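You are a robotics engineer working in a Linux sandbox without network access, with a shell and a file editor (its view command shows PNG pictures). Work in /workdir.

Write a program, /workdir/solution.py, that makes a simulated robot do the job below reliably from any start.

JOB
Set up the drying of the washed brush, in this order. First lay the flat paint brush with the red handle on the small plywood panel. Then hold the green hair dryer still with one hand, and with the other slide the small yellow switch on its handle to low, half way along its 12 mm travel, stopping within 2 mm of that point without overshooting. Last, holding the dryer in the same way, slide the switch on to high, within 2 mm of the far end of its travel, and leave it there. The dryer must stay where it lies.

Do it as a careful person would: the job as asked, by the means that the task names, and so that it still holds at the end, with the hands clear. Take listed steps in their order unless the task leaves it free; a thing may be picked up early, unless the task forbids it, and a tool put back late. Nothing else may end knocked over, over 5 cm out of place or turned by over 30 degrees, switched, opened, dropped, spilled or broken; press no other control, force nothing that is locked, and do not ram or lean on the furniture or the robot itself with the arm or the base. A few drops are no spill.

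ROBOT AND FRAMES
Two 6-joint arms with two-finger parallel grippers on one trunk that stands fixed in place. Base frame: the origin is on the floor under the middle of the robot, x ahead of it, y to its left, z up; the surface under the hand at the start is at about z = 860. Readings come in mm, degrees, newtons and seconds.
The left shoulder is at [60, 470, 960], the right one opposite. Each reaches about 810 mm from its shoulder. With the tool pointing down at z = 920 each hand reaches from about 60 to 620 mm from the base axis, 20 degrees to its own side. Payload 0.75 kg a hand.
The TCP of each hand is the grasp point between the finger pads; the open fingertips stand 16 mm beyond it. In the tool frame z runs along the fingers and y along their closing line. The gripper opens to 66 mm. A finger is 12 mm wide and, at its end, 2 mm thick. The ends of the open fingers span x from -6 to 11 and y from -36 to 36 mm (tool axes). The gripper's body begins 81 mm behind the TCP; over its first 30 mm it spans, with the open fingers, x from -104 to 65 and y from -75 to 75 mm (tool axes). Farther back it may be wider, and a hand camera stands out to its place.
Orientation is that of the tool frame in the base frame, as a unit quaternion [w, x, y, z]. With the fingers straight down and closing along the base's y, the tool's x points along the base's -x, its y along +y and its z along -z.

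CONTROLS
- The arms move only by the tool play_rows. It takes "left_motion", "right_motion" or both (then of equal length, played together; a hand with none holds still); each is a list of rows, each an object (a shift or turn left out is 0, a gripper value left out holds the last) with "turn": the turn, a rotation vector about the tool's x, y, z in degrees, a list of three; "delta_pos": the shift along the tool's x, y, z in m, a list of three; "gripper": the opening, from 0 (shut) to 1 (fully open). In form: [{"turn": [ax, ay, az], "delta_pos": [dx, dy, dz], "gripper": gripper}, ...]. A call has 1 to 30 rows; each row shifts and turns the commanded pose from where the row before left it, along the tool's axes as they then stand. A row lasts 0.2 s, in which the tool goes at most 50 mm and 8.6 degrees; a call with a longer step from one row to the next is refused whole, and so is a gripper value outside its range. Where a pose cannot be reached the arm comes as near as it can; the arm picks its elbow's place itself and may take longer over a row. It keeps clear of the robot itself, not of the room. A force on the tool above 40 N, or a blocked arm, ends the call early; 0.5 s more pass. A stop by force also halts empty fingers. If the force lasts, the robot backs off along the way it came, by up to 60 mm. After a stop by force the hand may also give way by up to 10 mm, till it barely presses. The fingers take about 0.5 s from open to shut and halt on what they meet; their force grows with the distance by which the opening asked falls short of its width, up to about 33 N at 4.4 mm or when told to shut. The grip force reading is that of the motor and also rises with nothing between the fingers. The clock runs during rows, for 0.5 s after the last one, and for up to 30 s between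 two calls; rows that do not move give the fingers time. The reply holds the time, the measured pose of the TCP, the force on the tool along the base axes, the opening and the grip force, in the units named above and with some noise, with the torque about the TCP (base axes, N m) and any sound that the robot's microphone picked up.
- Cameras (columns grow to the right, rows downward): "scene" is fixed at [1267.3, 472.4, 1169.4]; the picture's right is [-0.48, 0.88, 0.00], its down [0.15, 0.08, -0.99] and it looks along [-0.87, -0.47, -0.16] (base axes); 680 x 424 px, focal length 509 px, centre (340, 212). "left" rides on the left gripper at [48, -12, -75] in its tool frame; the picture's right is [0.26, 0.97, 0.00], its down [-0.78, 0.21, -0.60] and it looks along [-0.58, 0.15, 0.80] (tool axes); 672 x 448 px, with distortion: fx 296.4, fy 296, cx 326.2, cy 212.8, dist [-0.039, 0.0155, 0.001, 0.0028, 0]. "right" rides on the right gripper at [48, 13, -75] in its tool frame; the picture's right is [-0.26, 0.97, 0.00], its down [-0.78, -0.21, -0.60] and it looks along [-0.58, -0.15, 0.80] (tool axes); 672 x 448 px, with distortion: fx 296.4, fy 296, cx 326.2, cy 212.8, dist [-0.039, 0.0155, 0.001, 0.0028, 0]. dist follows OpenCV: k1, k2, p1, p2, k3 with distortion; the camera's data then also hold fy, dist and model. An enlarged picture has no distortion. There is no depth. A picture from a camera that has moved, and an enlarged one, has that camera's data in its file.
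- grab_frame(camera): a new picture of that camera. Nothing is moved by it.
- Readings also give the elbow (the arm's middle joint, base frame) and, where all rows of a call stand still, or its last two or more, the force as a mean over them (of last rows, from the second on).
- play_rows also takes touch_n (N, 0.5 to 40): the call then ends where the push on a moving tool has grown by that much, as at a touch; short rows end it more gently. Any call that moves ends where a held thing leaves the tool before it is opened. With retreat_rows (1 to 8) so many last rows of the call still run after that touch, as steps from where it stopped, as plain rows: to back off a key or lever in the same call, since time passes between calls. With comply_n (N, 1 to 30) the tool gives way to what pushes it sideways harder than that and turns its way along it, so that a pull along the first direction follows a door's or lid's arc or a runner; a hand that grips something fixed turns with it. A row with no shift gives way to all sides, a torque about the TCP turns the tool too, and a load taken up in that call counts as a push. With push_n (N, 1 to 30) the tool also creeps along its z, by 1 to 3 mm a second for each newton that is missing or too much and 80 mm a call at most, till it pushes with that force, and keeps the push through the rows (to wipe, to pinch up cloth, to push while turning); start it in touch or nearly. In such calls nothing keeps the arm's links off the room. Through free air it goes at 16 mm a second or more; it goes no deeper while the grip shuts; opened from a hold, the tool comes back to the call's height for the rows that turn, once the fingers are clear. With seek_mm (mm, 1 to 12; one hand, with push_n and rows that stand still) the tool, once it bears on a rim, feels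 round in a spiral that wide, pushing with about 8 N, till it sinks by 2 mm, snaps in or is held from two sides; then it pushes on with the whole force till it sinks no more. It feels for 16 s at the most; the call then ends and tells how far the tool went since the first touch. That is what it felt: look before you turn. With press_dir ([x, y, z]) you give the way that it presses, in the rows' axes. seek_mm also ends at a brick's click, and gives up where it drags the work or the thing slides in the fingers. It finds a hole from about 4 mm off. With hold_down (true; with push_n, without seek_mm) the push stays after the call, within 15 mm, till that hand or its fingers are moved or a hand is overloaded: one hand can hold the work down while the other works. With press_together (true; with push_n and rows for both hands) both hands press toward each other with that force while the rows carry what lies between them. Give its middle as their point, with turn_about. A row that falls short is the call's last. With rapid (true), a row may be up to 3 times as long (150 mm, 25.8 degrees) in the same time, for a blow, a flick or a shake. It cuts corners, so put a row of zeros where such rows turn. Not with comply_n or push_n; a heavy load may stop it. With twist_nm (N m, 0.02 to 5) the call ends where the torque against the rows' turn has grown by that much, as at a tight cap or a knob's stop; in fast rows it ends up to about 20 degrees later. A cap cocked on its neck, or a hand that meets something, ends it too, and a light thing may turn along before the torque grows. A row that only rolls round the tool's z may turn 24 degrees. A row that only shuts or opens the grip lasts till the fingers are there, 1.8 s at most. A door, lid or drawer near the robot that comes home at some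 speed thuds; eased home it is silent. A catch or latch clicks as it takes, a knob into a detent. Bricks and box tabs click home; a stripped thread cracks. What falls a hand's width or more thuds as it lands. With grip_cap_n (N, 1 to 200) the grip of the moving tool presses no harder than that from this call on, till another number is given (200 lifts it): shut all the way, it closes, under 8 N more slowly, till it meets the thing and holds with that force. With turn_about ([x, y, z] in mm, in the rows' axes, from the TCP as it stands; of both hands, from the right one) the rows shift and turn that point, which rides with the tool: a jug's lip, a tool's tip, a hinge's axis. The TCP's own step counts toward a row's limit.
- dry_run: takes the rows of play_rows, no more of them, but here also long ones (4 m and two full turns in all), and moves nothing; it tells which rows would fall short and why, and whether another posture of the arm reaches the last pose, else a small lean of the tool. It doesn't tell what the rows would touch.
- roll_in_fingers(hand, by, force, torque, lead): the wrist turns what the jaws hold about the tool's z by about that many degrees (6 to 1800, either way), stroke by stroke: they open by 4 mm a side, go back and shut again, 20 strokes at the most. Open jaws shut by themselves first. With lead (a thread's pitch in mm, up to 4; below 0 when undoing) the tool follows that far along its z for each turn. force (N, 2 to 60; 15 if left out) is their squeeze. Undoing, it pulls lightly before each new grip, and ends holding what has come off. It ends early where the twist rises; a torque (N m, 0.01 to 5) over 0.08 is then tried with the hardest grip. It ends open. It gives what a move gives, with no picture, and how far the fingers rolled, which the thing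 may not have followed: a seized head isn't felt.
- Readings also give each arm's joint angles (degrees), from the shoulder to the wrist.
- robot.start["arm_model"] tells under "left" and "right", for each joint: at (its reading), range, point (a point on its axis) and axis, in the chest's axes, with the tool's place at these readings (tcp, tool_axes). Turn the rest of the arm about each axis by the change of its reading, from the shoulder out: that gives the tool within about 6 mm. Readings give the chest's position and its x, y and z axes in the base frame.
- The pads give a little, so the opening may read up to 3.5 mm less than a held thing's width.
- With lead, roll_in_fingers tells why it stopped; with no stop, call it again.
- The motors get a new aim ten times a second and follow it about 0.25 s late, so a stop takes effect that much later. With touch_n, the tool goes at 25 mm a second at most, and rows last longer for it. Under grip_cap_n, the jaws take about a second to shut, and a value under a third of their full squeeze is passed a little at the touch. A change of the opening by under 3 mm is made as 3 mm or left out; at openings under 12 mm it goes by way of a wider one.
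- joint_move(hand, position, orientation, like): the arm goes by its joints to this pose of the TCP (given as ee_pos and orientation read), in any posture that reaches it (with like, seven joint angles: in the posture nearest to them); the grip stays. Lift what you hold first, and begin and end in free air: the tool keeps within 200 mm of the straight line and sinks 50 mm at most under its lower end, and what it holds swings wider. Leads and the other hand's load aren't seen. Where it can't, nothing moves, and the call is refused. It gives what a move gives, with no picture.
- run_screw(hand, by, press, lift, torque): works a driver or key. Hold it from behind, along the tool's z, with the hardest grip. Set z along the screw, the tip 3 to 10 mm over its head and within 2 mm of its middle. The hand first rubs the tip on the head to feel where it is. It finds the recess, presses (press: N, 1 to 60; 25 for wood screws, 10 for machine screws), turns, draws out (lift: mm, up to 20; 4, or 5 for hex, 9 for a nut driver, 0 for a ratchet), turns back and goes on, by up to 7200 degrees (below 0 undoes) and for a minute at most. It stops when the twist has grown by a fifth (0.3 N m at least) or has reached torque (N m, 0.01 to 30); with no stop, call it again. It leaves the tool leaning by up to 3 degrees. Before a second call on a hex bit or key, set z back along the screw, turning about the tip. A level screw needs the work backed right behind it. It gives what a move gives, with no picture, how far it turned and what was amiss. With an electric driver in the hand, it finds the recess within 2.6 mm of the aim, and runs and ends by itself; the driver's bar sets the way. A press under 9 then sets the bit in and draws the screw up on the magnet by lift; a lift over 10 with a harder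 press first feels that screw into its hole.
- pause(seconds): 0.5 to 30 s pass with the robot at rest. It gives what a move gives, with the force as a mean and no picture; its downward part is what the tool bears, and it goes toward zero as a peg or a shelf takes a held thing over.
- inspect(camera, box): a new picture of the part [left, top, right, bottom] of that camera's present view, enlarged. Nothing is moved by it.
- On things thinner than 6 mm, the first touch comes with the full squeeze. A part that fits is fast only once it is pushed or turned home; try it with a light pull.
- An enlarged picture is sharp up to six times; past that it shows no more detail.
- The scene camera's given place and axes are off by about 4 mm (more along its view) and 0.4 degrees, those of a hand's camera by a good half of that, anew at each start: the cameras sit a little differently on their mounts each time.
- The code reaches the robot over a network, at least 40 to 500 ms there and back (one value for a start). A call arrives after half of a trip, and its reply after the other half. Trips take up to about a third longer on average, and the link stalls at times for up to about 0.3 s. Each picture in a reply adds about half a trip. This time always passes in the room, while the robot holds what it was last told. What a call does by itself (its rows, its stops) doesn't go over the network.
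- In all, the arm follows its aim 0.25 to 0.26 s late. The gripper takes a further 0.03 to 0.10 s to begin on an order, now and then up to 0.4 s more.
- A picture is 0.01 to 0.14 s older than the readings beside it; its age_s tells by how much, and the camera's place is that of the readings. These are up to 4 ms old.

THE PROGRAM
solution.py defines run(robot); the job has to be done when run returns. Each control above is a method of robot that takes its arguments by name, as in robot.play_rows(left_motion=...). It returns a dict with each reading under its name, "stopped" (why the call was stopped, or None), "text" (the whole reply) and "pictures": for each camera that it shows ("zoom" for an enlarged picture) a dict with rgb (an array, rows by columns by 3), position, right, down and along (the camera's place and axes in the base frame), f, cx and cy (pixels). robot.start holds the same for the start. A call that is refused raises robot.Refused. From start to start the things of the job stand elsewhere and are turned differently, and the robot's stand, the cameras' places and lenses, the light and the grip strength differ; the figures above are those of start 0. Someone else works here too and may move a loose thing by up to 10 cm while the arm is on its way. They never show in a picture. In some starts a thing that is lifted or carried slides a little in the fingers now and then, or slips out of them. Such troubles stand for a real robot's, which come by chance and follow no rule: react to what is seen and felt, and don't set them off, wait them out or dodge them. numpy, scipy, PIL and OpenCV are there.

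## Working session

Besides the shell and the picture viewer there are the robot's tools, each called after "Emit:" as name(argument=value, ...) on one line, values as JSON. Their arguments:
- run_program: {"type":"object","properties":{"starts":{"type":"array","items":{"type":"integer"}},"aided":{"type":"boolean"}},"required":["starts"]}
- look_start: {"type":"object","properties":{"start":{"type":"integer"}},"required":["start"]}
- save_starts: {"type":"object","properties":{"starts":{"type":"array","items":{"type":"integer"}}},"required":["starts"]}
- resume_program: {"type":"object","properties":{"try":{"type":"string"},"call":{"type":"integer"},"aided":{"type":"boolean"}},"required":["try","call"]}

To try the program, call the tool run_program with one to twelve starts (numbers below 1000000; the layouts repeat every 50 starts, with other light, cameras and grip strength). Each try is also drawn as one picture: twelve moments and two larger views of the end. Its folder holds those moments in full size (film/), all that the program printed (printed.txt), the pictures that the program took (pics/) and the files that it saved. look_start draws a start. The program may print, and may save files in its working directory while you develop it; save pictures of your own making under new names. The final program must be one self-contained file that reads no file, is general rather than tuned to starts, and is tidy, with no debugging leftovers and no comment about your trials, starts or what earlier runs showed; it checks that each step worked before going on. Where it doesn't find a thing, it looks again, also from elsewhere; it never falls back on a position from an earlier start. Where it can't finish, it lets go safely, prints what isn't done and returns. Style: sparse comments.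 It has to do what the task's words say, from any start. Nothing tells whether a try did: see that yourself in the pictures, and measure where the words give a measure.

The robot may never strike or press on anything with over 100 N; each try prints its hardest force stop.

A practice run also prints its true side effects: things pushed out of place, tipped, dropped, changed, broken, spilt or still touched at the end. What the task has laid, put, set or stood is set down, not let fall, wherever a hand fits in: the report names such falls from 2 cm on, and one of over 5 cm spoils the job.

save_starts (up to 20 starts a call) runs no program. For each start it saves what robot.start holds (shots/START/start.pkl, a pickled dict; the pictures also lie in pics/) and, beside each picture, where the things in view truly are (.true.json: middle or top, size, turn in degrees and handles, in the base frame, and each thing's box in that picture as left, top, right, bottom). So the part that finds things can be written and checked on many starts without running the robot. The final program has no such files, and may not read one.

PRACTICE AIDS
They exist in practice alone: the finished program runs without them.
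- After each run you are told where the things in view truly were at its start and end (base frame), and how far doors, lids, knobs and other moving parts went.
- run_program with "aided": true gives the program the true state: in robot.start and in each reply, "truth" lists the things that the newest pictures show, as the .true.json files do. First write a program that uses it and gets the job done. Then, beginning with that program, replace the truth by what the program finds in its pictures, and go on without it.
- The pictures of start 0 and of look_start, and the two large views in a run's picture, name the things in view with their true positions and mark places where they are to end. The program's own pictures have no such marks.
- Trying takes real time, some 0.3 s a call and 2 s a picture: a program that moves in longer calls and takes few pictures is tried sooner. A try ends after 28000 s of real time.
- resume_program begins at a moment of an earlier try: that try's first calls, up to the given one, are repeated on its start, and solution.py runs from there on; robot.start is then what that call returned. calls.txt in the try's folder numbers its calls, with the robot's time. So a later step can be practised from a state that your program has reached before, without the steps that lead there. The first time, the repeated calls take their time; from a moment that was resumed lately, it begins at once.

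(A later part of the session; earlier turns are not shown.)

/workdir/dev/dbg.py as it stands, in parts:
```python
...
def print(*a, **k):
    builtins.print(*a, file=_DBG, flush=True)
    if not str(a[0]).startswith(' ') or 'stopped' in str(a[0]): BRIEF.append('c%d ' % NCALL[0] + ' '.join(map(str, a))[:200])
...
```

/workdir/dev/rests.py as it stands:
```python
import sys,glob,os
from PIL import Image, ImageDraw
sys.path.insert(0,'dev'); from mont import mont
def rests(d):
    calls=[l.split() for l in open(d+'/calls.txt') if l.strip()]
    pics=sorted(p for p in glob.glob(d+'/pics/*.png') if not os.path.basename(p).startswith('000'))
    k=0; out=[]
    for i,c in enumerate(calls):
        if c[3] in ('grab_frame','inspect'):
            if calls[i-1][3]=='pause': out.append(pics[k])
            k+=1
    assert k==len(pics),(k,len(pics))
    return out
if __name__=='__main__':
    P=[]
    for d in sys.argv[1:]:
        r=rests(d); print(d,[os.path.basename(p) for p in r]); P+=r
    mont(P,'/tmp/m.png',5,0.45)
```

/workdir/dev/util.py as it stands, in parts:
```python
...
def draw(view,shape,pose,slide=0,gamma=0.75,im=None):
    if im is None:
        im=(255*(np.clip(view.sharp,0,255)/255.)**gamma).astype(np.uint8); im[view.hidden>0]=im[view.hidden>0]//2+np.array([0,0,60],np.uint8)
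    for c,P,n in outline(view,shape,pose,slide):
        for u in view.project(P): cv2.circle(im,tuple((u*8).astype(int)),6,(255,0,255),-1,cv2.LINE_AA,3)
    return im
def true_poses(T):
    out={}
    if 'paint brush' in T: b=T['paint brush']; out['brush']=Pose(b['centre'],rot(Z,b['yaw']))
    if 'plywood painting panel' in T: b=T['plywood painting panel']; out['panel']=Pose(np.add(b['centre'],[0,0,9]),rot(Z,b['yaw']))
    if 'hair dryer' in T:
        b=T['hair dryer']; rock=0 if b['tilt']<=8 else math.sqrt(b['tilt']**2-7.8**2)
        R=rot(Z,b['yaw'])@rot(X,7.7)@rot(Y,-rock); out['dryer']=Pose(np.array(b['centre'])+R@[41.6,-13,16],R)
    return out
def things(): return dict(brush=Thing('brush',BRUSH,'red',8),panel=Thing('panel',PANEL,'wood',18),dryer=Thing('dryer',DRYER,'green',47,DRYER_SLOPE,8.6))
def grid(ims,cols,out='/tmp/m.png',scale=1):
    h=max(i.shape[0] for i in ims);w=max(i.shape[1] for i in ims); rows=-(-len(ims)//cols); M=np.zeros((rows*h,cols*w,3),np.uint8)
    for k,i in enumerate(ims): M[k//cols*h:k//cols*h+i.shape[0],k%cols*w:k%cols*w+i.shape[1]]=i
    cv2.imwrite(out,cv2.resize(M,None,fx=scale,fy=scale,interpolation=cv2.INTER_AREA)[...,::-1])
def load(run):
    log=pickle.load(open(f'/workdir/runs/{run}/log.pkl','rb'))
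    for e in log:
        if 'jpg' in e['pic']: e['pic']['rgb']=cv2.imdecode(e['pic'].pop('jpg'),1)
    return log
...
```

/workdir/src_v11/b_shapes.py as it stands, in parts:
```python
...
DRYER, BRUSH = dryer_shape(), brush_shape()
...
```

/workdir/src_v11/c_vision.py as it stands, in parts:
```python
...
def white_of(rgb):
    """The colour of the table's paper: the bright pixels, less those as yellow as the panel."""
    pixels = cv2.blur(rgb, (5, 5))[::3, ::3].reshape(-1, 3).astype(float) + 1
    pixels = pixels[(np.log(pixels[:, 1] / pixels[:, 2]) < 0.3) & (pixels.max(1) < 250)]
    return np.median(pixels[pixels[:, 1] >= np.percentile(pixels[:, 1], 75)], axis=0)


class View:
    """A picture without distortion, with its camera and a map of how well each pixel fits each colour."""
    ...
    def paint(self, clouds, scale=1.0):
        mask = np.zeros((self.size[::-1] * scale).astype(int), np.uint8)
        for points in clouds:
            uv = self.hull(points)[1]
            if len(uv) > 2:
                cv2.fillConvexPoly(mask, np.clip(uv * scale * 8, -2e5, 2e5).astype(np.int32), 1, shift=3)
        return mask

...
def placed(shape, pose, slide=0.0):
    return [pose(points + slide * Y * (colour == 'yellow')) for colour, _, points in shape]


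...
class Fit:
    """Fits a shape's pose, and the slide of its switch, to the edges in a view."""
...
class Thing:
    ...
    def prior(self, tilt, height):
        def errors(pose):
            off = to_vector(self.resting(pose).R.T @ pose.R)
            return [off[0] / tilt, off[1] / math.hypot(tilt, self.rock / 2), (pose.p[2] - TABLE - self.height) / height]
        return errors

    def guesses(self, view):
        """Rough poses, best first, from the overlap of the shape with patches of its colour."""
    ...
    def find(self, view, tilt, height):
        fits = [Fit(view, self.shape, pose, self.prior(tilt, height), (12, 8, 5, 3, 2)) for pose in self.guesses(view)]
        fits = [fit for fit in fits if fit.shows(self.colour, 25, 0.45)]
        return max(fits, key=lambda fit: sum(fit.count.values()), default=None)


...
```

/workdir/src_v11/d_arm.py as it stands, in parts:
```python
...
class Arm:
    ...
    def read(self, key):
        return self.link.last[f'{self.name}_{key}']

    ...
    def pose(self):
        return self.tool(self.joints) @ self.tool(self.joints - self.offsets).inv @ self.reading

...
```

Emit:
run_program(starts=[1046,1147,1201,1305,1407,1512,1618,1732,1834,1943,2028,2140])

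```text
start 1046: the program ran to its end; ended at 230 s after 182 calls; force stops 0; side effects: none; picture: runs/059_start1046/film.png
truly, at the start (base frame, mm): paint brush middle [399.0, -490.0, 868.0], turned 36.0 degrees; plywood painting panel middle [408.0, 62.0, 869.0], turned -169.0 degrees; hair dryer middle [497.0, -172.0, 890.0], turned -86.0 degrees; hair dryer switch middle [484.0, -212.0, 916.0], slid to -0.0 (shut 0.0, open 12.0)
truly, at the end (base frame, mm): paint brush middle [419.0, 145.0, 886.0], turned -167.0 degrees; plywood painting panel middle [416.0, 150.0, 869.0], turned -167.0 degrees; hair dryer middle [500.0, -174.0, 890.0], turned -86.0 degrees; hair dryer switch middle [500.0, -212.0, 917.0], slid to 12.0 (shut 0.0, open 12.0)
truly, parts that move: hair dryer switch slides from 0 (shut) to 12 (open) mm: -0 at the start, -0 to 12 on the way, 12 at the end
The switch rests at 5.4 mm.
The switch rests at 11.9 mm.
Done: the brush lies on the panel and the dryer runs on high.

start 1147: the program ran to its end; ended at 217 s after 147 calls; force stops 0; side effects: none; picture: runs/059_start1147/film.png
truly, at the start (base frame, mm): paint brush middle [546.0, -282.0, 868.0], turned 93.0 degrees; plywood painting panel middle [410.0, 288.0, 869.0], turned 82.0 degrees; hair dryer middle [498.0, -31.0, 891.0], turned 173.0 degrees; hair dryer switch middle [458.0, -10.0, 910.0], slid to -0.0 (shut 0.0, open 12.0)
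truly, at the end (base frame, mm): paint brush middle [409.0, 287.0, 886.0], turned 82.0 degrees; plywood painting panel middle [409.0, 288.0, 869.0], turned 82.0 degrees; hair dryer middle [497.0, -31.0, 891.0], turned 173.0 degrees; hair dryer switch middle [456.0, -22.0, 912.0], slid to 12.0 (shut 0.0, open 12.0)
truly, parts that move: hair dryer switch slides from 0 (shut) to 12 (open) mm: -0 at the start, -0 to 12 on the way, 12 at the end; spray nozzle slides from 0 (shut) to 3 (open) mm: -0 at the start, -0 to -0 on the way, -0 at the end
The switch rests at 4.8 mm.
The switch rests at 12.0 mm.
Done: the brush lies on the panel and the dryer runs on high.

start 1201: the program ran to its end; ended at 255 s after 181 calls; force stops 0; side effects: none; picture: runs/059_start1201/film.png
truly, at the start (base frame, mm): paint brush middle [519.0, -402.0, 868.0], turned -50.0 degrees; plywood painting panel middle [455.0, 216.0, 869.0], turned -165.0 degrees; hair dryer middle [549.0, -189.0, 892.0], turned -90.0 degrees; hair dryer switch middle [534.0, -231.0, 911.0], slid to -0.0 (shut 0.0, open 12.0)
truly, at the end (base frame, mm): paint brush middle [452.0, 211.0, 886.0], turned -165.0 degrees; plywood painting panel middle [456.0, 214.0, 869.0], turned -165.0 degrees; hair dryer middle [551.0, -186.0, 891.0], turned -94.0 degrees; hair dryer switch middle [545.0, -228.0, 912.0], slid to 12.0 (shut 0.0, open 12.0); black spray can middle [685.0, 450.0, 943.0], turned -80.0 degrees; webbing spray can middle [647.0, 622.0, 929.0], turned -53.0 degrees; hair dryer impeller middle [613.0, -246.0, 900.0], turned to 323724.0 degrees (shut 0.0, open 360.0)
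truly, parts that move: hair dryer switch slides from 0 (shut) to 12 (open) mm: -0 at the start, -0 to 12 on the way, 12 at the end; hair dryer impeller turns from 0 (shut) to 360 (open) degrees: 323724 at the start, 323724 to 323724 on the way, 323724 at the end
The switch rests at 6.1 mm.
The switch rests at 12.0 mm.
Done: the brush lies on the panel and the dryer runs on high.

start 1305: the program ran to its end; ended at 269 s after 169 calls; force stops 0; side effects: none; picture: runs/059_start1305/film.png
truly, at the start (base frame, mm): paint brush middle [483.0, -467.0, 868.0], turned 138.0 degrees; plywood painting panel middle [464.0, 196.0, 869.0], turned -80.0 degrees; hair dryer middle [564.0, -240.0, 891.0], turned 91.0 degrees; hair dryer switch middle [578.0, -198.0, 911.0], slid to -0.0 (shut 0.0, open 12.0); spray can cap middle [635.0, 450.0, 1034.0], turned -80.0 degrees; spray nozzle middle [597.0, 622.0, 1008.0], slid to -0.0 (shut 0.0, open 3.0); black spray can middle [635.0, 450.0, 943.0], turned -80.0 degrees; webbing spray can middle [597.0, 622.0, 929.0], turned -53.0 degrees
truly, at the end (base frame, mm): paint brush middle [465.0, 205.0, 886.0], turned 102.0 degrees; plywood painting panel middle [464.0, 196.0, 869.0], turned -80.0 degrees; hair dryer middle [562.0, -243.0, 891.0], turned 90.0 degrees; hair dryer switch middle [565.0, -201.0, 912.0], slid to 12.0 (shut 0.0, open 12.0); black spray can middle [635.0, 450.0, 943.0], turned -80.0 degrees; hair dryer impeller middle [496.0, -187.0, 900.0], turned to 355116.0 degrees (shut 0.0, open 360.0)
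truly, parts that move: hair dryer switch slides from 0 (shut) to 12 (open) mm: -0 at the start, -0 to 12 on the way, 12 at the end; spray nozzle slides from 0 (shut) to 3 (open) mm: -0 at the start, -0 to -0 on the way, -0 at the end; hair dryer impeller turns from 0 (shut) to 360 (open) degrees: -1.5 at the start, -1.5 to 355116 on the way, 355116 at the end
The switch rests at 5.0 mm.
The switch rests at 12.1 mm.
Done: the brush lies on the panel and the dryer runs on high.

start 1407: the program ran to its end; ended at 308 s after 200 calls; force stops 0; side effects: none; picture: runs/059_start1407/film.png
truly, at the start (base frame, mm): paint brush middle [454.0, -329.0, 868.0], turned 47.0 degrees; plywood painting panel middle [409.0, 250.0, 869.0], turned -118.0 degrees; hair dryer middle [444.0, -83.0, 888.0], turned -19.0 degrees; hair dryer switch middle [475.0, -110.0, 914.0], slid to -0.0 (shut 0.0, open 12.0); hair dryer impeller middle [516.0, -38.0, 906.0], turned to -0.5 degrees (shut 0.0, open 360.0)
truly, at the end (base frame, mm): paint brush middle [412.0, 266.0, 886.0], turned 65.0 degrees; plywood painting panel middle [409.0, 250.0, 869.0], turned -118.0 degrees; hair dryer middle [447.0, -84.0, 888.0], turned -17.0 degrees; hair dryer switch middle [482.0, -100.0, 915.0], slid to 12.0 (shut 0.0, open 12.0)
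truly, parts that move: hair dryer switch slides from 0 (shut) to 12 (open) mm: -0 at the start, -0 to 12 on the way, 12 at the end; hair dryer impeller turns from 0 (shut) to 360 (open) degrees: -0.5 at the start, -0.6 to 295069 on the way, 295069 at the end; spray nozzle slides from 0 (shut) to 3 (open) mm: -0 at the start, -0 to -0 on the way, -0 at the end
The switch rests at 5.4 mm.
The switch rests at 12.0 mm.
Done: the brush lies on the panel and the dryer runs on high.

start 1512: the program ran to its end; ended at 262 s after 160 calls; force stops 0; side effects: none; picture: runs/059_start1512/film.png
truly, at the start (base frame, mm): paint brush middle [538.0, -350.0, 868.0], turned 24.0 degrees; plywood painting panel middle [404.0, 219.0, 869.0], turned -12.0 degrees; hair dryer middle [508.0, -135.0, 891.0], turned 170.0 degrees; hair dryer switch middle [470.0, -112.0, 910.0], slid to -0.0 (shut 0.0, open 12.0)
truly, at the end (base frame, mm): paint brush middle [404.0, 242.0, 886.0], turned -7.0 degrees; plywood painting panel middle [404.0, 219.0, 869.0], turned -12.0 degrees; hair dryer middle [507.0, -135.0, 891.0], turned 169.0 degrees; hair dryer switch middle [466.0, -124.0, 912.0], slid to 12.0 (shut 0.0, open 12.0)
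truly, parts that move: hair dryer switch slides from 0 (shut) to 12 (open) mm: -0 at the start, -0 to 12 on the way, 12 at the end
The switch rests at 7.2 mm.
The switch rests at 12.1 mm.
Done: the brush lies on the panel and the dryer runs on high.

start 1618: the program ran to its end; ended at 364 s after 215 calls; force stops 0; side effects: none; picture: runs/059_start1618/film.png
truly, at the start (base frame, mm): paint brush middle [454.0, -220.0, 868.0], turned 5.0 degrees; plywood painting panel middle [423.0, 321.0, 869.0], turned -178.0 degrees; hair dryer middle [433.0, 14.0, 888.0], turned -87.0 degrees; hair dryer switch middle [420.0, -25.0, 913.0], slid to -0.0 (shut 0.0, open 12.0)
truly, at the end (base frame, mm): paint brush middle [428.0, 323.0, 886.0], turned 4.0 degrees; plywood painting panel middle [423.0, 321.0, 869.0], turned -178.0 degrees; hair dryer middle [435.0, 14.0, 888.0], turned -86.0 degrees; hair dryer switch middle [433.0, -24.0, 915.0], slid to 12.0 (shut 0.0, open 12.0)
truly, parts that move: hair dryer switch slides from 0 (shut) to 12 (open) mm: -0 at the start, -0 to 12 on the way, 12 at the end; hair dryer impeller turns from 0 (shut) to 360 (open) degrees: -1.7 at the start, -1.7 to -1.7 on the way, -1.7 at the end
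The switch rests at 5.3 mm.
The switch rests at 12.0 mm.
Done: the brush lies on the panel and the dryer runs on high.

start 1732: the program ran to its end; ended at 301 s after 212 calls; force stops 0; side effects: none; picture: runs/059_start1732/film.png
truly, at the start (base frame, mm): paint brush middle [480.0, -203.0, 868.0], turned -25.0 degrees; plywood painting panel middle [517.0, 354.0, 869.0], turned 76.0 degrees; hair dryer middle [479.0, -20.0, 891.0], turned -90.0 degrees
truly, at the end (base frame, mm): paint brush middle [513.0, 350.0, 886.0], turned -102.0 degrees; plywood painting panel middle [518.0, 354.0, 869.0], turned 76.0 degrees; hair dryer middle [480.0, -21.0, 891.0], turned -90.0 degrees; hair dryer switch middle [476.0, -63.0, 912.0], slid to 12.0 (shut 0.0, open 12.0); spray can cap middle [685.0, 550.0, 1034.0], turned -80.0 degrees
truly, parts that move: hair dryer switch slides from 0 (shut) to 12 (open) mm: -0 at the start, -0 to 12 on the way, 12 at the end; hair dryer impeller turns from 0 (shut) to 360 (open) degrees: -1.5 at the start, -1.5 to -1.5 on the way, -1.5 at the end
The switch rests at 5.3 mm.
The switch rests at 11.9 mm.
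Done: the brush lies on the panel and the dryer runs on high.

start 1834: the program ran to its end; ended at 276 s after 210 calls; force stops 0; side effects: none; picture: runs/059_start1834/film.png
truly, at the start (base frame, mm): paint brush middle [411.0, -312.0, 868.0], turned -173.0 degrees; plywood painting panel middle [471.0, 211.0, 869.0], turned 80.0 degrees; hair dryer middle [379.0, -100.0, 888.0], turned -24.0 degrees; hair dryer switch middle [408.0, -130.0, 914.0], slid to -0.0 (shut 0.0, open 12.0); hair dryer impeller middle [455.0, -61.0, 906.0], turned to 0.3 degrees (shut 0.0, open 360.0)
truly, at the end (base frame, mm): paint brush middle [472.0, 219.0, 886.0], turned 84.0 degrees; plywood painting panel middle [469.0, 211.0, 869.0], turned 81.0 degrees; hair dryer middle [381.0, -102.0, 888.0], turned -24.0 degrees; hair dryer switch middle [414.0, -120.0, 915.0], slid to 12.0 (shut 0.0, open 12.0); black spray can middle [635.0, 550.0, 943.0], turned -80.0 degrees
truly, parts that move: hair dryer switch slides from 0 (shut) to 12 (open) mm: -0 at the start, -0 to 12 on the way, 12 at the end; hair dryer impeller turns from 0 (shut) to 360 (open) degrees: 0.3 at the start, 0.3 to 251438 on the way, 251438 at the end
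The switch rests at 5.3 mm.
The switch rests at 11.9 mm.
Done: the brush lies on the panel and the dryer runs on high.

start 1943: the program ran to its end; ended at 260 s after 178 calls; force stops 0; side effects: none; picture: runs/059_start1943/film.png
truly, at the start (base frame, mm): paint brush middle [586.0, -457.0, 868.0], turned 127.0 degrees; plywood painting panel middle [496.0, 182.0, 869.0], turned 41.0 degrees; hair dryer middle [552.0, -189.0, 891.0], turned 97.0 degrees; hair dryer switch middle [563.0, -145.0, 911.0], slid to -0.0 (shut 0.0, open 12.0); hair dryer impeller middle [480.0, -141.0, 900.0], turned to -1.5 degrees (shut 0.0, open 360.0)
truly, at the end (base frame, mm): paint brush middle [512.0, 186.0, 886.0], turned 45.0 degrees; plywood painting panel middle [501.0, 177.0, 869.0], turned 43.0 degrees; hair dryer middle [552.0, -189.0, 891.0], turned 96.0 degrees; hair dryer switch middle [550.0, -147.0, 912.0], slid to 12.0 (shut 0.0, open 12.0); spray can cap middle [685.0, 450.0, 1034.0], turned -80.0 degrees; spray nozzle middle [647.0, 622.0, 1008.0], slid to -0.0 (shut 0.0, open 3.0); black spray can middle [685.0, 450.0, 943.0], turned -80.0 degrees; webbing spray can middle [647.0, 622.0, 929.0], turned -53.0 degrees; hair dryer impeller middle [480.0, -141.0, 900.0], turned to 350363.9 degrees (shut 0.0, open 360.0)
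truly, parts that move: hair dryer switch slides from 0 (shut) to 12 (open) mm: -0 at the start, -0 to 12 on the way, 12 at the end; hair dryer impeller turns from 0 (shut) to 360 (open) degrees: -1.5 at the start, -1.5 to 350364 on the way, 350364 at the end; spray nozzle slides from 0 (shut) to 3 (open) mm: -0 at the start, -0 to -0 on the way, -0 at the end
Switch: the right hand has no view of [445. 581. 890.].
Switch: the right hand has no view of [446. 577. 890.].
The switch rests at 5.3 mm.
The switch rests at 12.3 mm.
Done: the brush lies on the panel and the dryer runs on high.

start 2028: the program ran to its end; ended at 246 s after 163 calls; force stops 0; side effects: none; picture: runs/059_start2028/film.png
truly, at the start (base frame, mm): paint brush middle [533.0, -438.0, 868.0], turned -58.0 degrees; plywood painting panel middle [429.0, 216.0, 869.0], turned 165.0 degrees; hair dryer middle [457.0, -67.0, 892.0], turned -134.0 degrees; hair dryer switch middle [416.0, -87.0, 911.0], slid to -0.0 (shut 0.0, open 12.0)
truly, at the end (base frame, mm): paint brush middle [461.0, 274.0, 886.0], turned 166.0 degrees; plywood painting panel middle [465.0, 266.0, 869.0], turned 167.0 degrees; hair dryer middle [455.0, -68.0, 892.0], turned -131.0 degrees; hair dryer switch middle [424.0, -97.0, 913.0], slid to 12.0 (shut 0.0, open 12.0); spray can cap middle [635.0, 500.0, 1034.0], turned -80.0 degrees; black spray can middle [635.0, 500.0, 943.0], turned -80.0 degrees; webbing spray can middle [597.0, 672.0, 929.0], turned -53.0 degrees; hair dryer impeller middle [467.0, -153.0, 900.0], turned to 299244.7 degrees (shut 0.0, open 360.0)
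truly, parts that move: hair dryer switch slides from 0 (shut) to 12 (open) mm: -0 at the start, -0 to 12 on the way, 12 at the end; hair dryer impeller turns from 0 (shut) to 360 (open) degrees: -0.7 at the start, -0.7 to 299245 on the way, 299245 at the end
The switch rests at 5.6 mm.
The switch rests at 12.0 mm.
Done: the brush lies on the panel and the dryer runs on high.

start 2140: the program ran to its end; ended at 273 s after 184 calls; force stops 0; side effects: none; picture: runs/059_start2140/film.png
truly, at the start (base frame, mm): paint brush middle [463.0, -401.0, 868.0], turned -132.0 degrees; plywood painting panel middle [479.0, 284.0, 869.0], turned 153.0 degrees; hair dryer middle [446.0, -149.0, 891.0], turned -90.0 degrees; hair dryer switch middle [430.0, -191.0, 910.0], slid to -0.0 (shut 0.0, open 12.0); spray can cap middle [685.0, 500.0, 1034.0], turned -80.0 degrees; black spray can middle [685.0, 500.0, 943.0], turned -80.0 degrees; webbing spray can middle [647.0, 672.0, 929.0], turned -53.0 degrees; spray can cap middle [820.0, 465.0, 1034.0], turned -105.0 degrees; white spray can middle [820.0, 465.0, 943.0], turned -105.0 degrees; grey painted glass shard middle [471.0, 856.0, 865.0], turned -90.0 degrees
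truly, at the end (base frame, mm): paint brush middle [483.0, 289.0, 886.0], turned 145.0 degrees; plywood painting panel middle [478.0, 283.0, 869.0], turned 153.0 degrees; hair dryer middle [446.0, -149.0, 891.0], turned -90.0 degrees; hair dryer switch middle [442.0, -191.0, 912.0], slid to 12.0 (shut 0.0, open 12.0); spray can cap middle [685.0, 500.0, 1034.0], turned -80.0 degrees; black spray can middle [685.0, 500.0, 943.0], turned -80.0 degrees
truly, parts that move: hair dryer switch slides from 0 (shut) to 12 (open) mm: -0 at the start, -0 to 12 on the way, 12 at the end; hair dryer impeller turns from 0 (shut) to 360 (open) degrees: -1.9 at the start, -1.9 to -1.9 on the way, -1.9 at the end
The switch rests at 5.3 mm.
The switch rests at 12.0 mm.
Done: the brush lies on the panel and the dryer runs on high.
```

```bash
cd /workdir && python3 dev/rests.py runs/059_start* && cp /tmp/m.png /tmp/rests.png; ls runs/059_start1943/pics/*.png | xargs -n1 basename | tr '\n' ' '; sed -n 78,112p runs/059_start1943/calls.txt | cut -c1-100
```

```text
runs/059_start1046 ['180_zoom.png', '196_zoom.png']
runs/059_start1147 ['142_zoom.png', '158_zoom.png']
runs/059_start1201 ['186_zoom.png', '196_zoom.png']
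runs/059_start1305 ['173_zoom.png', '186_zoom.png']
runs/059_start1407 ['204_zoom.png', '220_zoom.png']
runs/059_start1512 ['165_zoom.png', '175_zoom.png']
runs/059_start1618 ['224_zoom.png', '240_zoom.png']
runs/059_start1732 ['213_zoom.png', '229_zoom.png']
runs/059_start1834 ['214_zoom.png', '227_zoom.png']
runs/059_start1943 ['176_zoom.png', '193_zoom.png']
runs/059_start2028 ['166_zoom.png', '176_zoom.png']
runs/059_start2140 ['186_zoom.png', '203_zoom.png']
000_left.png 000_right.png 000_scene.png 001_scene.png 005_right.png 008_right.png 012_left.png 014_left.png 018_right.png 019_scene.png 021_right.png 026_right.png 030_right.png 031_right.png 058_left.png 061_left.png 066_left.png 080_scene.png 101_left.png 102_scene.png 104_scene.png 105_scene.png 107_right.png 111_left.png 114_left.png 118_left.png 148_right.png 149_zoom.png 154_zoom.png 161_zoom.png 164_zoom.png 166_zoom.png 168_zoom.png 171_zoom.png 173_zoom.png 176_zoom.png 179_zoom.png 183_zoom.png 186_zoom.png 189_zoom.png 193_zoom.png 195_zoom.png 78 127.9 s play_rows
79 129.5 s play_rows
80 133.8 s play_rows
81 135.3 s play_rows
82 138.1 s play_rows
83 138.3 s grab_frame
84 139.0 s grab_frame
85 142.2 s play_rows
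86 142.4 s grab_frame
87 143.1 s grab_frame
88 147.0 s play_rows
89 147.2 s grab_frame
90 151.0 s play_rows
91 156.3 s play_rows
92 156.5 s grab_frame
93 160.3 s play_rows
94 160.4 s grab_frame
95 162.0 s play_rows
96 163.1 s play_rows
97 163.9 s play_rows
98 164.1 s grab_frame
99 166.3 s play_rows
100 167.2 s play_rows
101 168.1 s play_rows
102 168.9 s play_rows
103 169.8 s play_rows
104 170.6 s play_rows
105 171.5 s play_rows
106 172.3 s play_rows
107 173.2 s play_rows
108 174.0 s play_rows
109 174.9 s play_rows
110 175.9 s play_rows
111 176.8 s play_rows
112 177.8 s play_rows
```

View /tmp/rests.png

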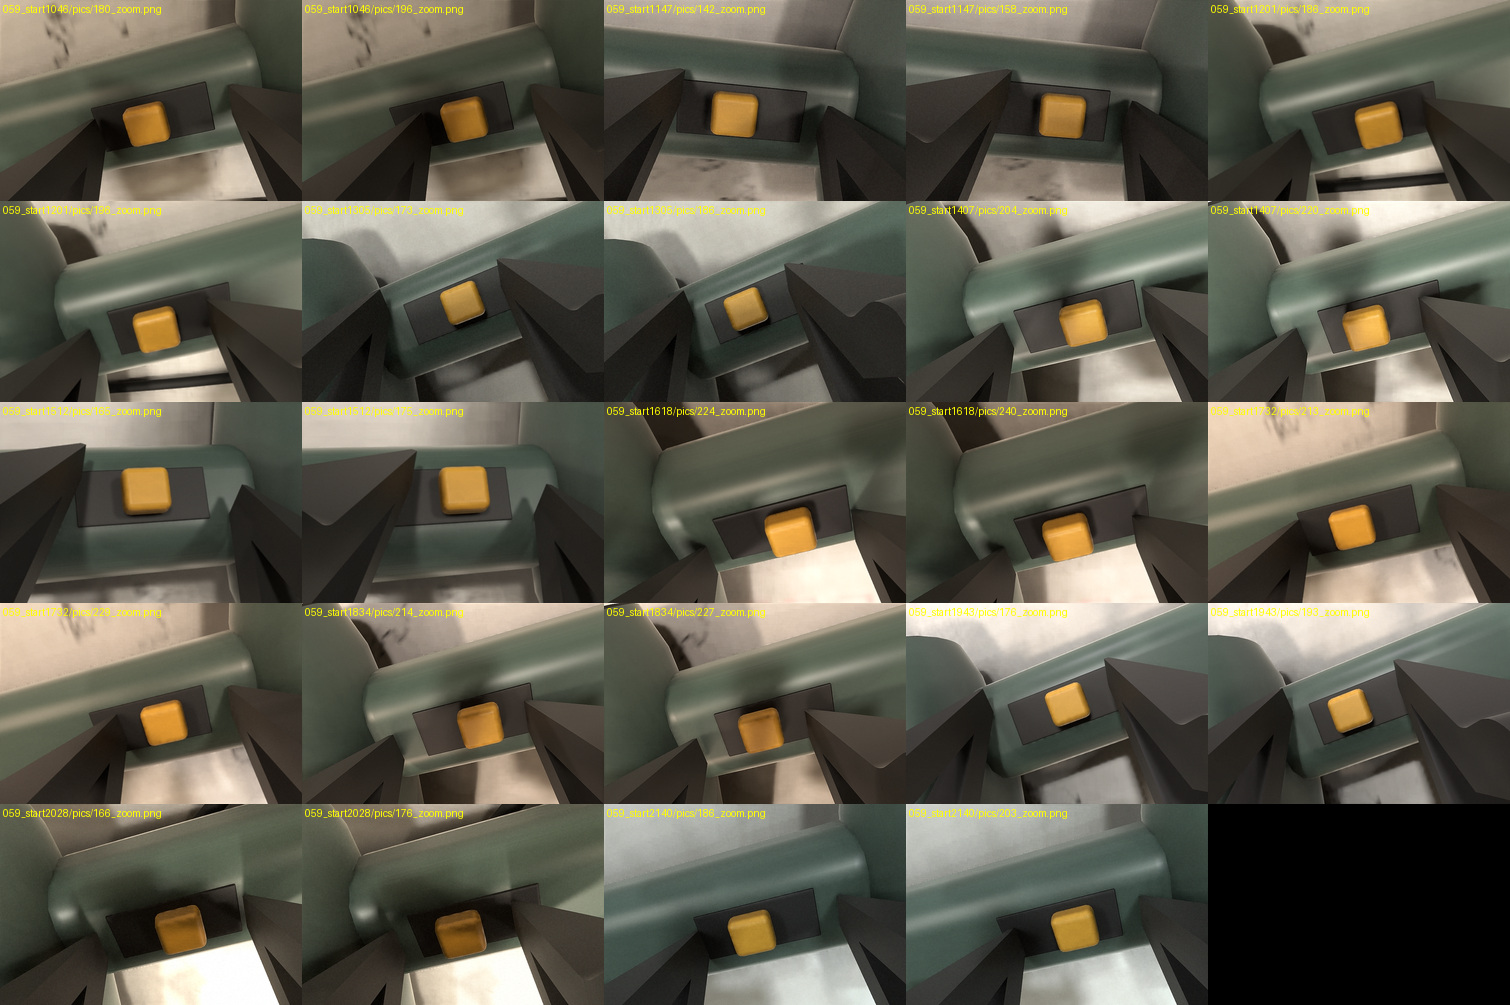

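```bash
cd /workdir && cat > /tmp/fs.py <<'E'
exec(open('/workdir/dev/util.py').read())
from PIL import Image
def pic(p):
    d=json.load(open(p[:-4]+'.json')) if os.path.exists(p[:-4]+'.json') else None
    return np.array(Image.open(p).convert('RGB')),d
import os
R='/workdir/runs/059_start1943/pics/'
rgb0,d0=pic(R+'000_scene.png'); print(d0)
E
python3 /tmp/fs.py; ls runs/059_start1943/pics | head -8; cat runs/059_start1943/pics/102_scene.json 2>/dev/null | head -20
```

```text
{'position': [948.3, 1038.5, 1441.4], 'right': [-0.9015, 0.4328, 0.0], 'down': [0.1563, 0.3255, -0.9325], 'along': [-0.4036, -0.8407, -0.3611], 'f': 582.5, 'cx': 340.0, 'cy': 212.0, 'age_s': 0.072}
000_left.json
000_left.png
000_right.json
000_right.png
000_scene.json
000_scene.png
001_scene.json
001_scene.png
{"position": [948.3, 1038.5, 1441.4], "right": [-0.9015, 0.4328, 0.0], "down": [0.1563, 0.3255, -0.9325], "along": [-0.4036, -0.8407, -0.3611], "f": 582.5, "cx": 340.0, "cy": 212.0, "age_s": 0.101}
```

View /workdir/runs/059_start1943/pics/102_scene.png

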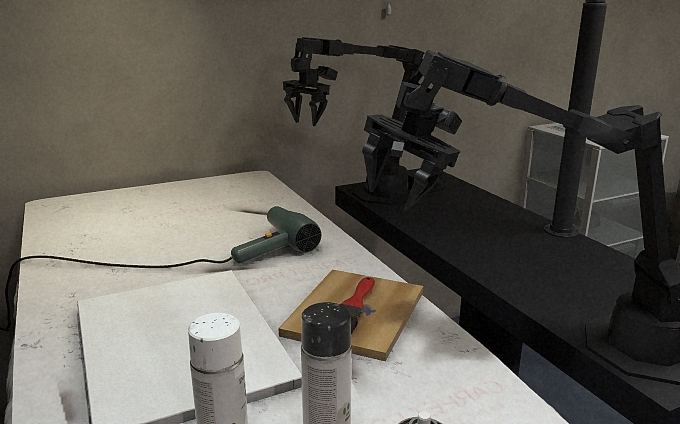

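```bash
cd /workdir && cat > /tmp/fs.py <<'E'
exec(open('/workdir/dev/util.py').read())
from PIL import Image
import os
def pic(p):
    d=json.load(open(p[:-4]+'.json')); d['rgb']=np.array(Image.open(p).convert('RGB')); return d
R='/workdir/runs/059_start1943/pics/'
white=white_of(pic(R+'000_scene.png')['rgb']); print(white)
ims=[]
for n in ('001','102','104','105'):
    v=View(pic(R+n+'_scene.png'),white); T=things()['dryer']
    G=T.guesses(v)
    for g in G:
        f=Fit(v,T.shape,g,T.prior(1,6),(12,8,5,3,2)); print(n,g.p,round(g.yaw),f.pose.p,f.count,f.share)
    if n in('001','102'):
        f=T.find(v,1,6); ims+=[draw(v,DRYER,f.pose),np.dstack([v.colour['green']*255]*3).astype(np.uint8)]
grid(ims,2)
E
python3 /tmp/fs.py
```

```text
[203. 200. 186.]
001 [466.57 603.8  907.  ] 77 [473.13 615.49 908.86] {'green': 36} {'green': 0.391304347826087}
001 [312.88 533.64 907.  ] -75 [308.58 535.53 904.91] {'yellow': 0, 'plate': 2, 'green': 23} {'yellow': 0.0, 'plate': 0.125, 'green': 0.23469387755102042}Traceback (most recent call last):
  File "/tmp/fs.py", line 15, in <module>
    f=T.find(v,1,6); ims+=[draw(v,DRYER,f.pose),np.dstack([v.colour['green']*255]*3).astype(np.uint8)]
                                        ^^^^^^
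AttributeError: 'NoneType' object has no attribute 'pose'
```

View /tmp/m.png

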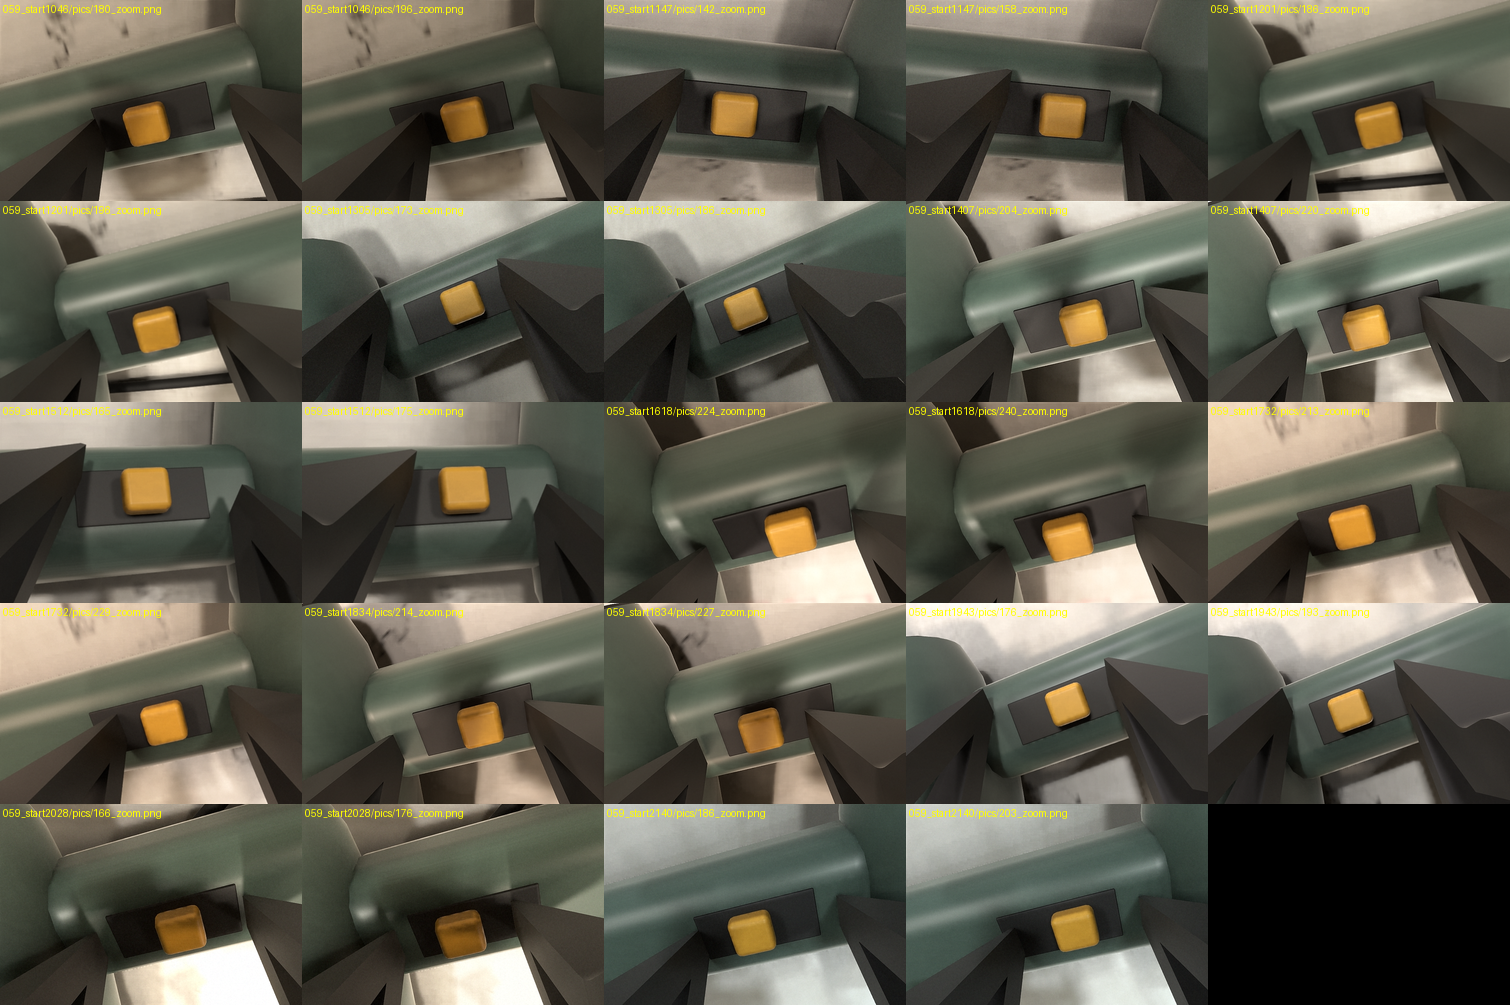

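```bash
cd /workdir && sed -i 's/draw(v,DRYER,f.pose)/draw(v,DRYER,f.pose if f else G[0])/' /tmp/fs.py && python3 /tmp/fs.py
```

```text
[203. 200. 186.]
001 [466.57 603.8  907.  ] 77 [473.13 615.49 908.86] {'green': 36} {'green': 0.391304347826087}
001 [312.88 533.64 907.  ] -75 [308.58 535.53 904.91] {'yellow': 0, 'plate': 2, 'green': 23} {'yellow': 0.0, 'plate': 0.125, 'green': 0.23469387755102042}
102 [466.44 607.6  907.  ] 76 [468.39 616.97 907.95] {'green': 44} {'green': 0.4888888888888889}
102 [365.9  559.81 907.  ] -25 [370.   546.99 907.21] {'yellow': 0, 'plate': 0, 'green': 9} {'yellow': 0.0, 'plate': 0.0, 'green': 0.09473684210526316}
102 [312.98 544.43 907.  ] -74 [310.58 544.33 907.23] {'yellow': 0, 'plate': 3, 'green': 21} {'yellow': 0.0, 'plate': 0.17647058823529413, 'green': 0.21428571428571427}
102 [350.93 618.82 907.  ] -160 [349.96 600.3  907.38] {'yellow': 0, 'plate': 0, 'green': 13} {'yellow': 0.0, 'plate': 0.0, 'green': 0.1111111111111111}
104 [468.26 607.39 907.  ] 78 [466.46 604.16 906.02] {'green': 52} {'green': 0.5591397849462365}
104 [350.64 616.9  907.  ] -151 [353.98 617.6  907.47] {'yellow': 0, 'plate': 0, 'green': 8} {'yellow': 0.0, 'plate': 0.0, 'green': 0.1095890410958904}
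104 [314.05 537.89 907.  ] -74 [309.96 541.57 906.57] {'yellow': 0, 'plate': 1, 'green': 26} {'yellow': 0.0, 'plate': 0.0625, 'green': 0.26}
104 [357.28 513.02 907.  ] -43 [332.77 495.73 908.7 ] {'yellow': 0, 'plate': 1, 'green': 33} {'yellow': 0.0, 'plate': 0.1, 'green': 0.3173076923076923}
105 [472.87 609.92 907.  ] 76 [469.04 617.47 906.71] {'green': 50} {'green': 0.5555555555555556}
105 [367.38 534.75 907.  ] -37 [368.36 541.3  907.55] {'yellow': 0, 'plate': 0, 'green': 11} {'yellow': 0.0, 'plate': 0.0, 'green': 0.14102564102564102}
105 [315.49 545.46 907.  ] -73 [312.83 540.26 905.71] {'yellow': 0, 'plate': 1, 'green': 21} {'yellow': 0.0, 'plate': 0.06666666666666667, 'green': 0.22580645161290322}
105 [ 565.34 -144.89  907.  ] 96 [ 564.23 -143.26  904.63] {'yellow': 9, 'plate': 9, 'green': 113} {'yellow': 0.9, 'plate': 0.6428571428571429, 'green': 0.8129496402877698}
```

View /tmp/m.png

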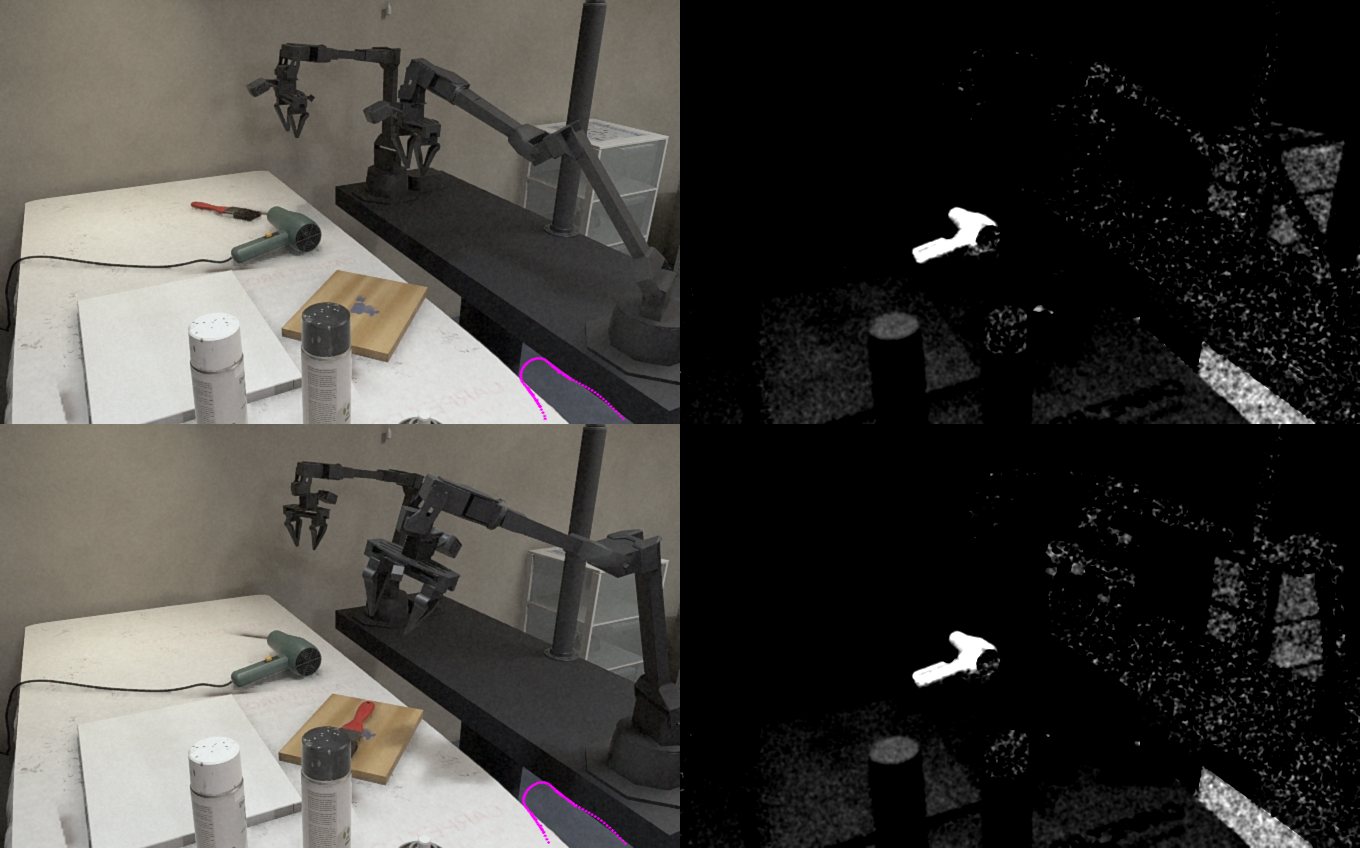

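```bash
cd /workdir && cat > dev/findset.py <<'E'
exec(open('/workdir/dev/util.py').read())
import glob,os,re
from PIL import Image
def pic(p):
    d=json.load(open(p[:-4]+'.json')); d['rgb']=np.array(Image.open(p).convert('RGB')); return d
def items(run):
    """first scene picture, a later one, and the far views"""
    log=load(run); R=f'/workdir/runs/{run}/pics/'
    white={c:white_of(np.array(Image.open(R+f'000_{c}.png').convert('RGB'))) for c in ('scene','left','right')}
    for i,e in enumerate(log):
        if not e['zoom']: yield i,e,white[e['cam']]
if __name__=='__main__':
    rows=[]
    for p in sorted(glob.glob('/workdir/runs/05[4-8]_*')):
        run=os.path.basename(p); n={}
        for i,e,w in items(run):
            t=true_poses(e['truth']).get('dryer')
            if t is None or n.get(e['cam'],0)>=3: continue
            n[e['cam']]=n.get(e['cam'],0)+1
            v=View(e['pic'],w); m=v.paint(placed(DRYER,t))>0
            L=np.log(cv2.GaussianBlur(v.sharp,(0,0),1)/w+0.03); gb=L[...,1]-L[...,2]; gr=L[...,1]-L[...,0]
            k=(v.colour['green']>0.6)&m
            if k.sum()>300: rows.append((e['cam']=='scene',*np.percentile(gb[k],[3,15,50]),*np.percentile(gr[k],[15,50])))
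    rows=np.array(rows)
    for s in (1,0): print(s,(rows[:,0]==s).sum(),'\n',np.percentile(rows[rows[:,0]==s][:,1:],[0,5,50,100],axis=0))
    R='/workdir/runs/059_start1943/pics/'; w=white_of(pic(R+'000_scene.png')['rgb']); v=View(pic(R+'001_scene.png'),w)
    L=np.log(cv2.GaussianBlur(v.sharp,(0,0),1)/w+0.03)[375:400,535:560]; print('floor',np.percentile(L[...,1]-L[...,2],[3,50,97]),np.percentile(L[...,1]-L[...,0],[3,50,97]))
E
python3 dev/findset.py
```

```text
1 180 
 [[-0.05 -0.01  0.01  0.08  0.1 ]
 [-0.02  0.02  0.04  0.08  0.11]
 [ 0.02  0.04  0.07  0.09  0.13]
 [ 0.06  0.07  0.1   0.11  0.15]]
0 308 
 [[-0.05 -0.03 -0.    0.08  0.11]
 [-0.02  0.    0.03  0.09  0.12]
 [ 0.02  0.04  0.06  0.11  0.14]
 [ 0.07  0.09  0.12  0.16  0.19]]
floor [-0.21 -0.18 -0.06] [0.01 0.07 0.09]
```

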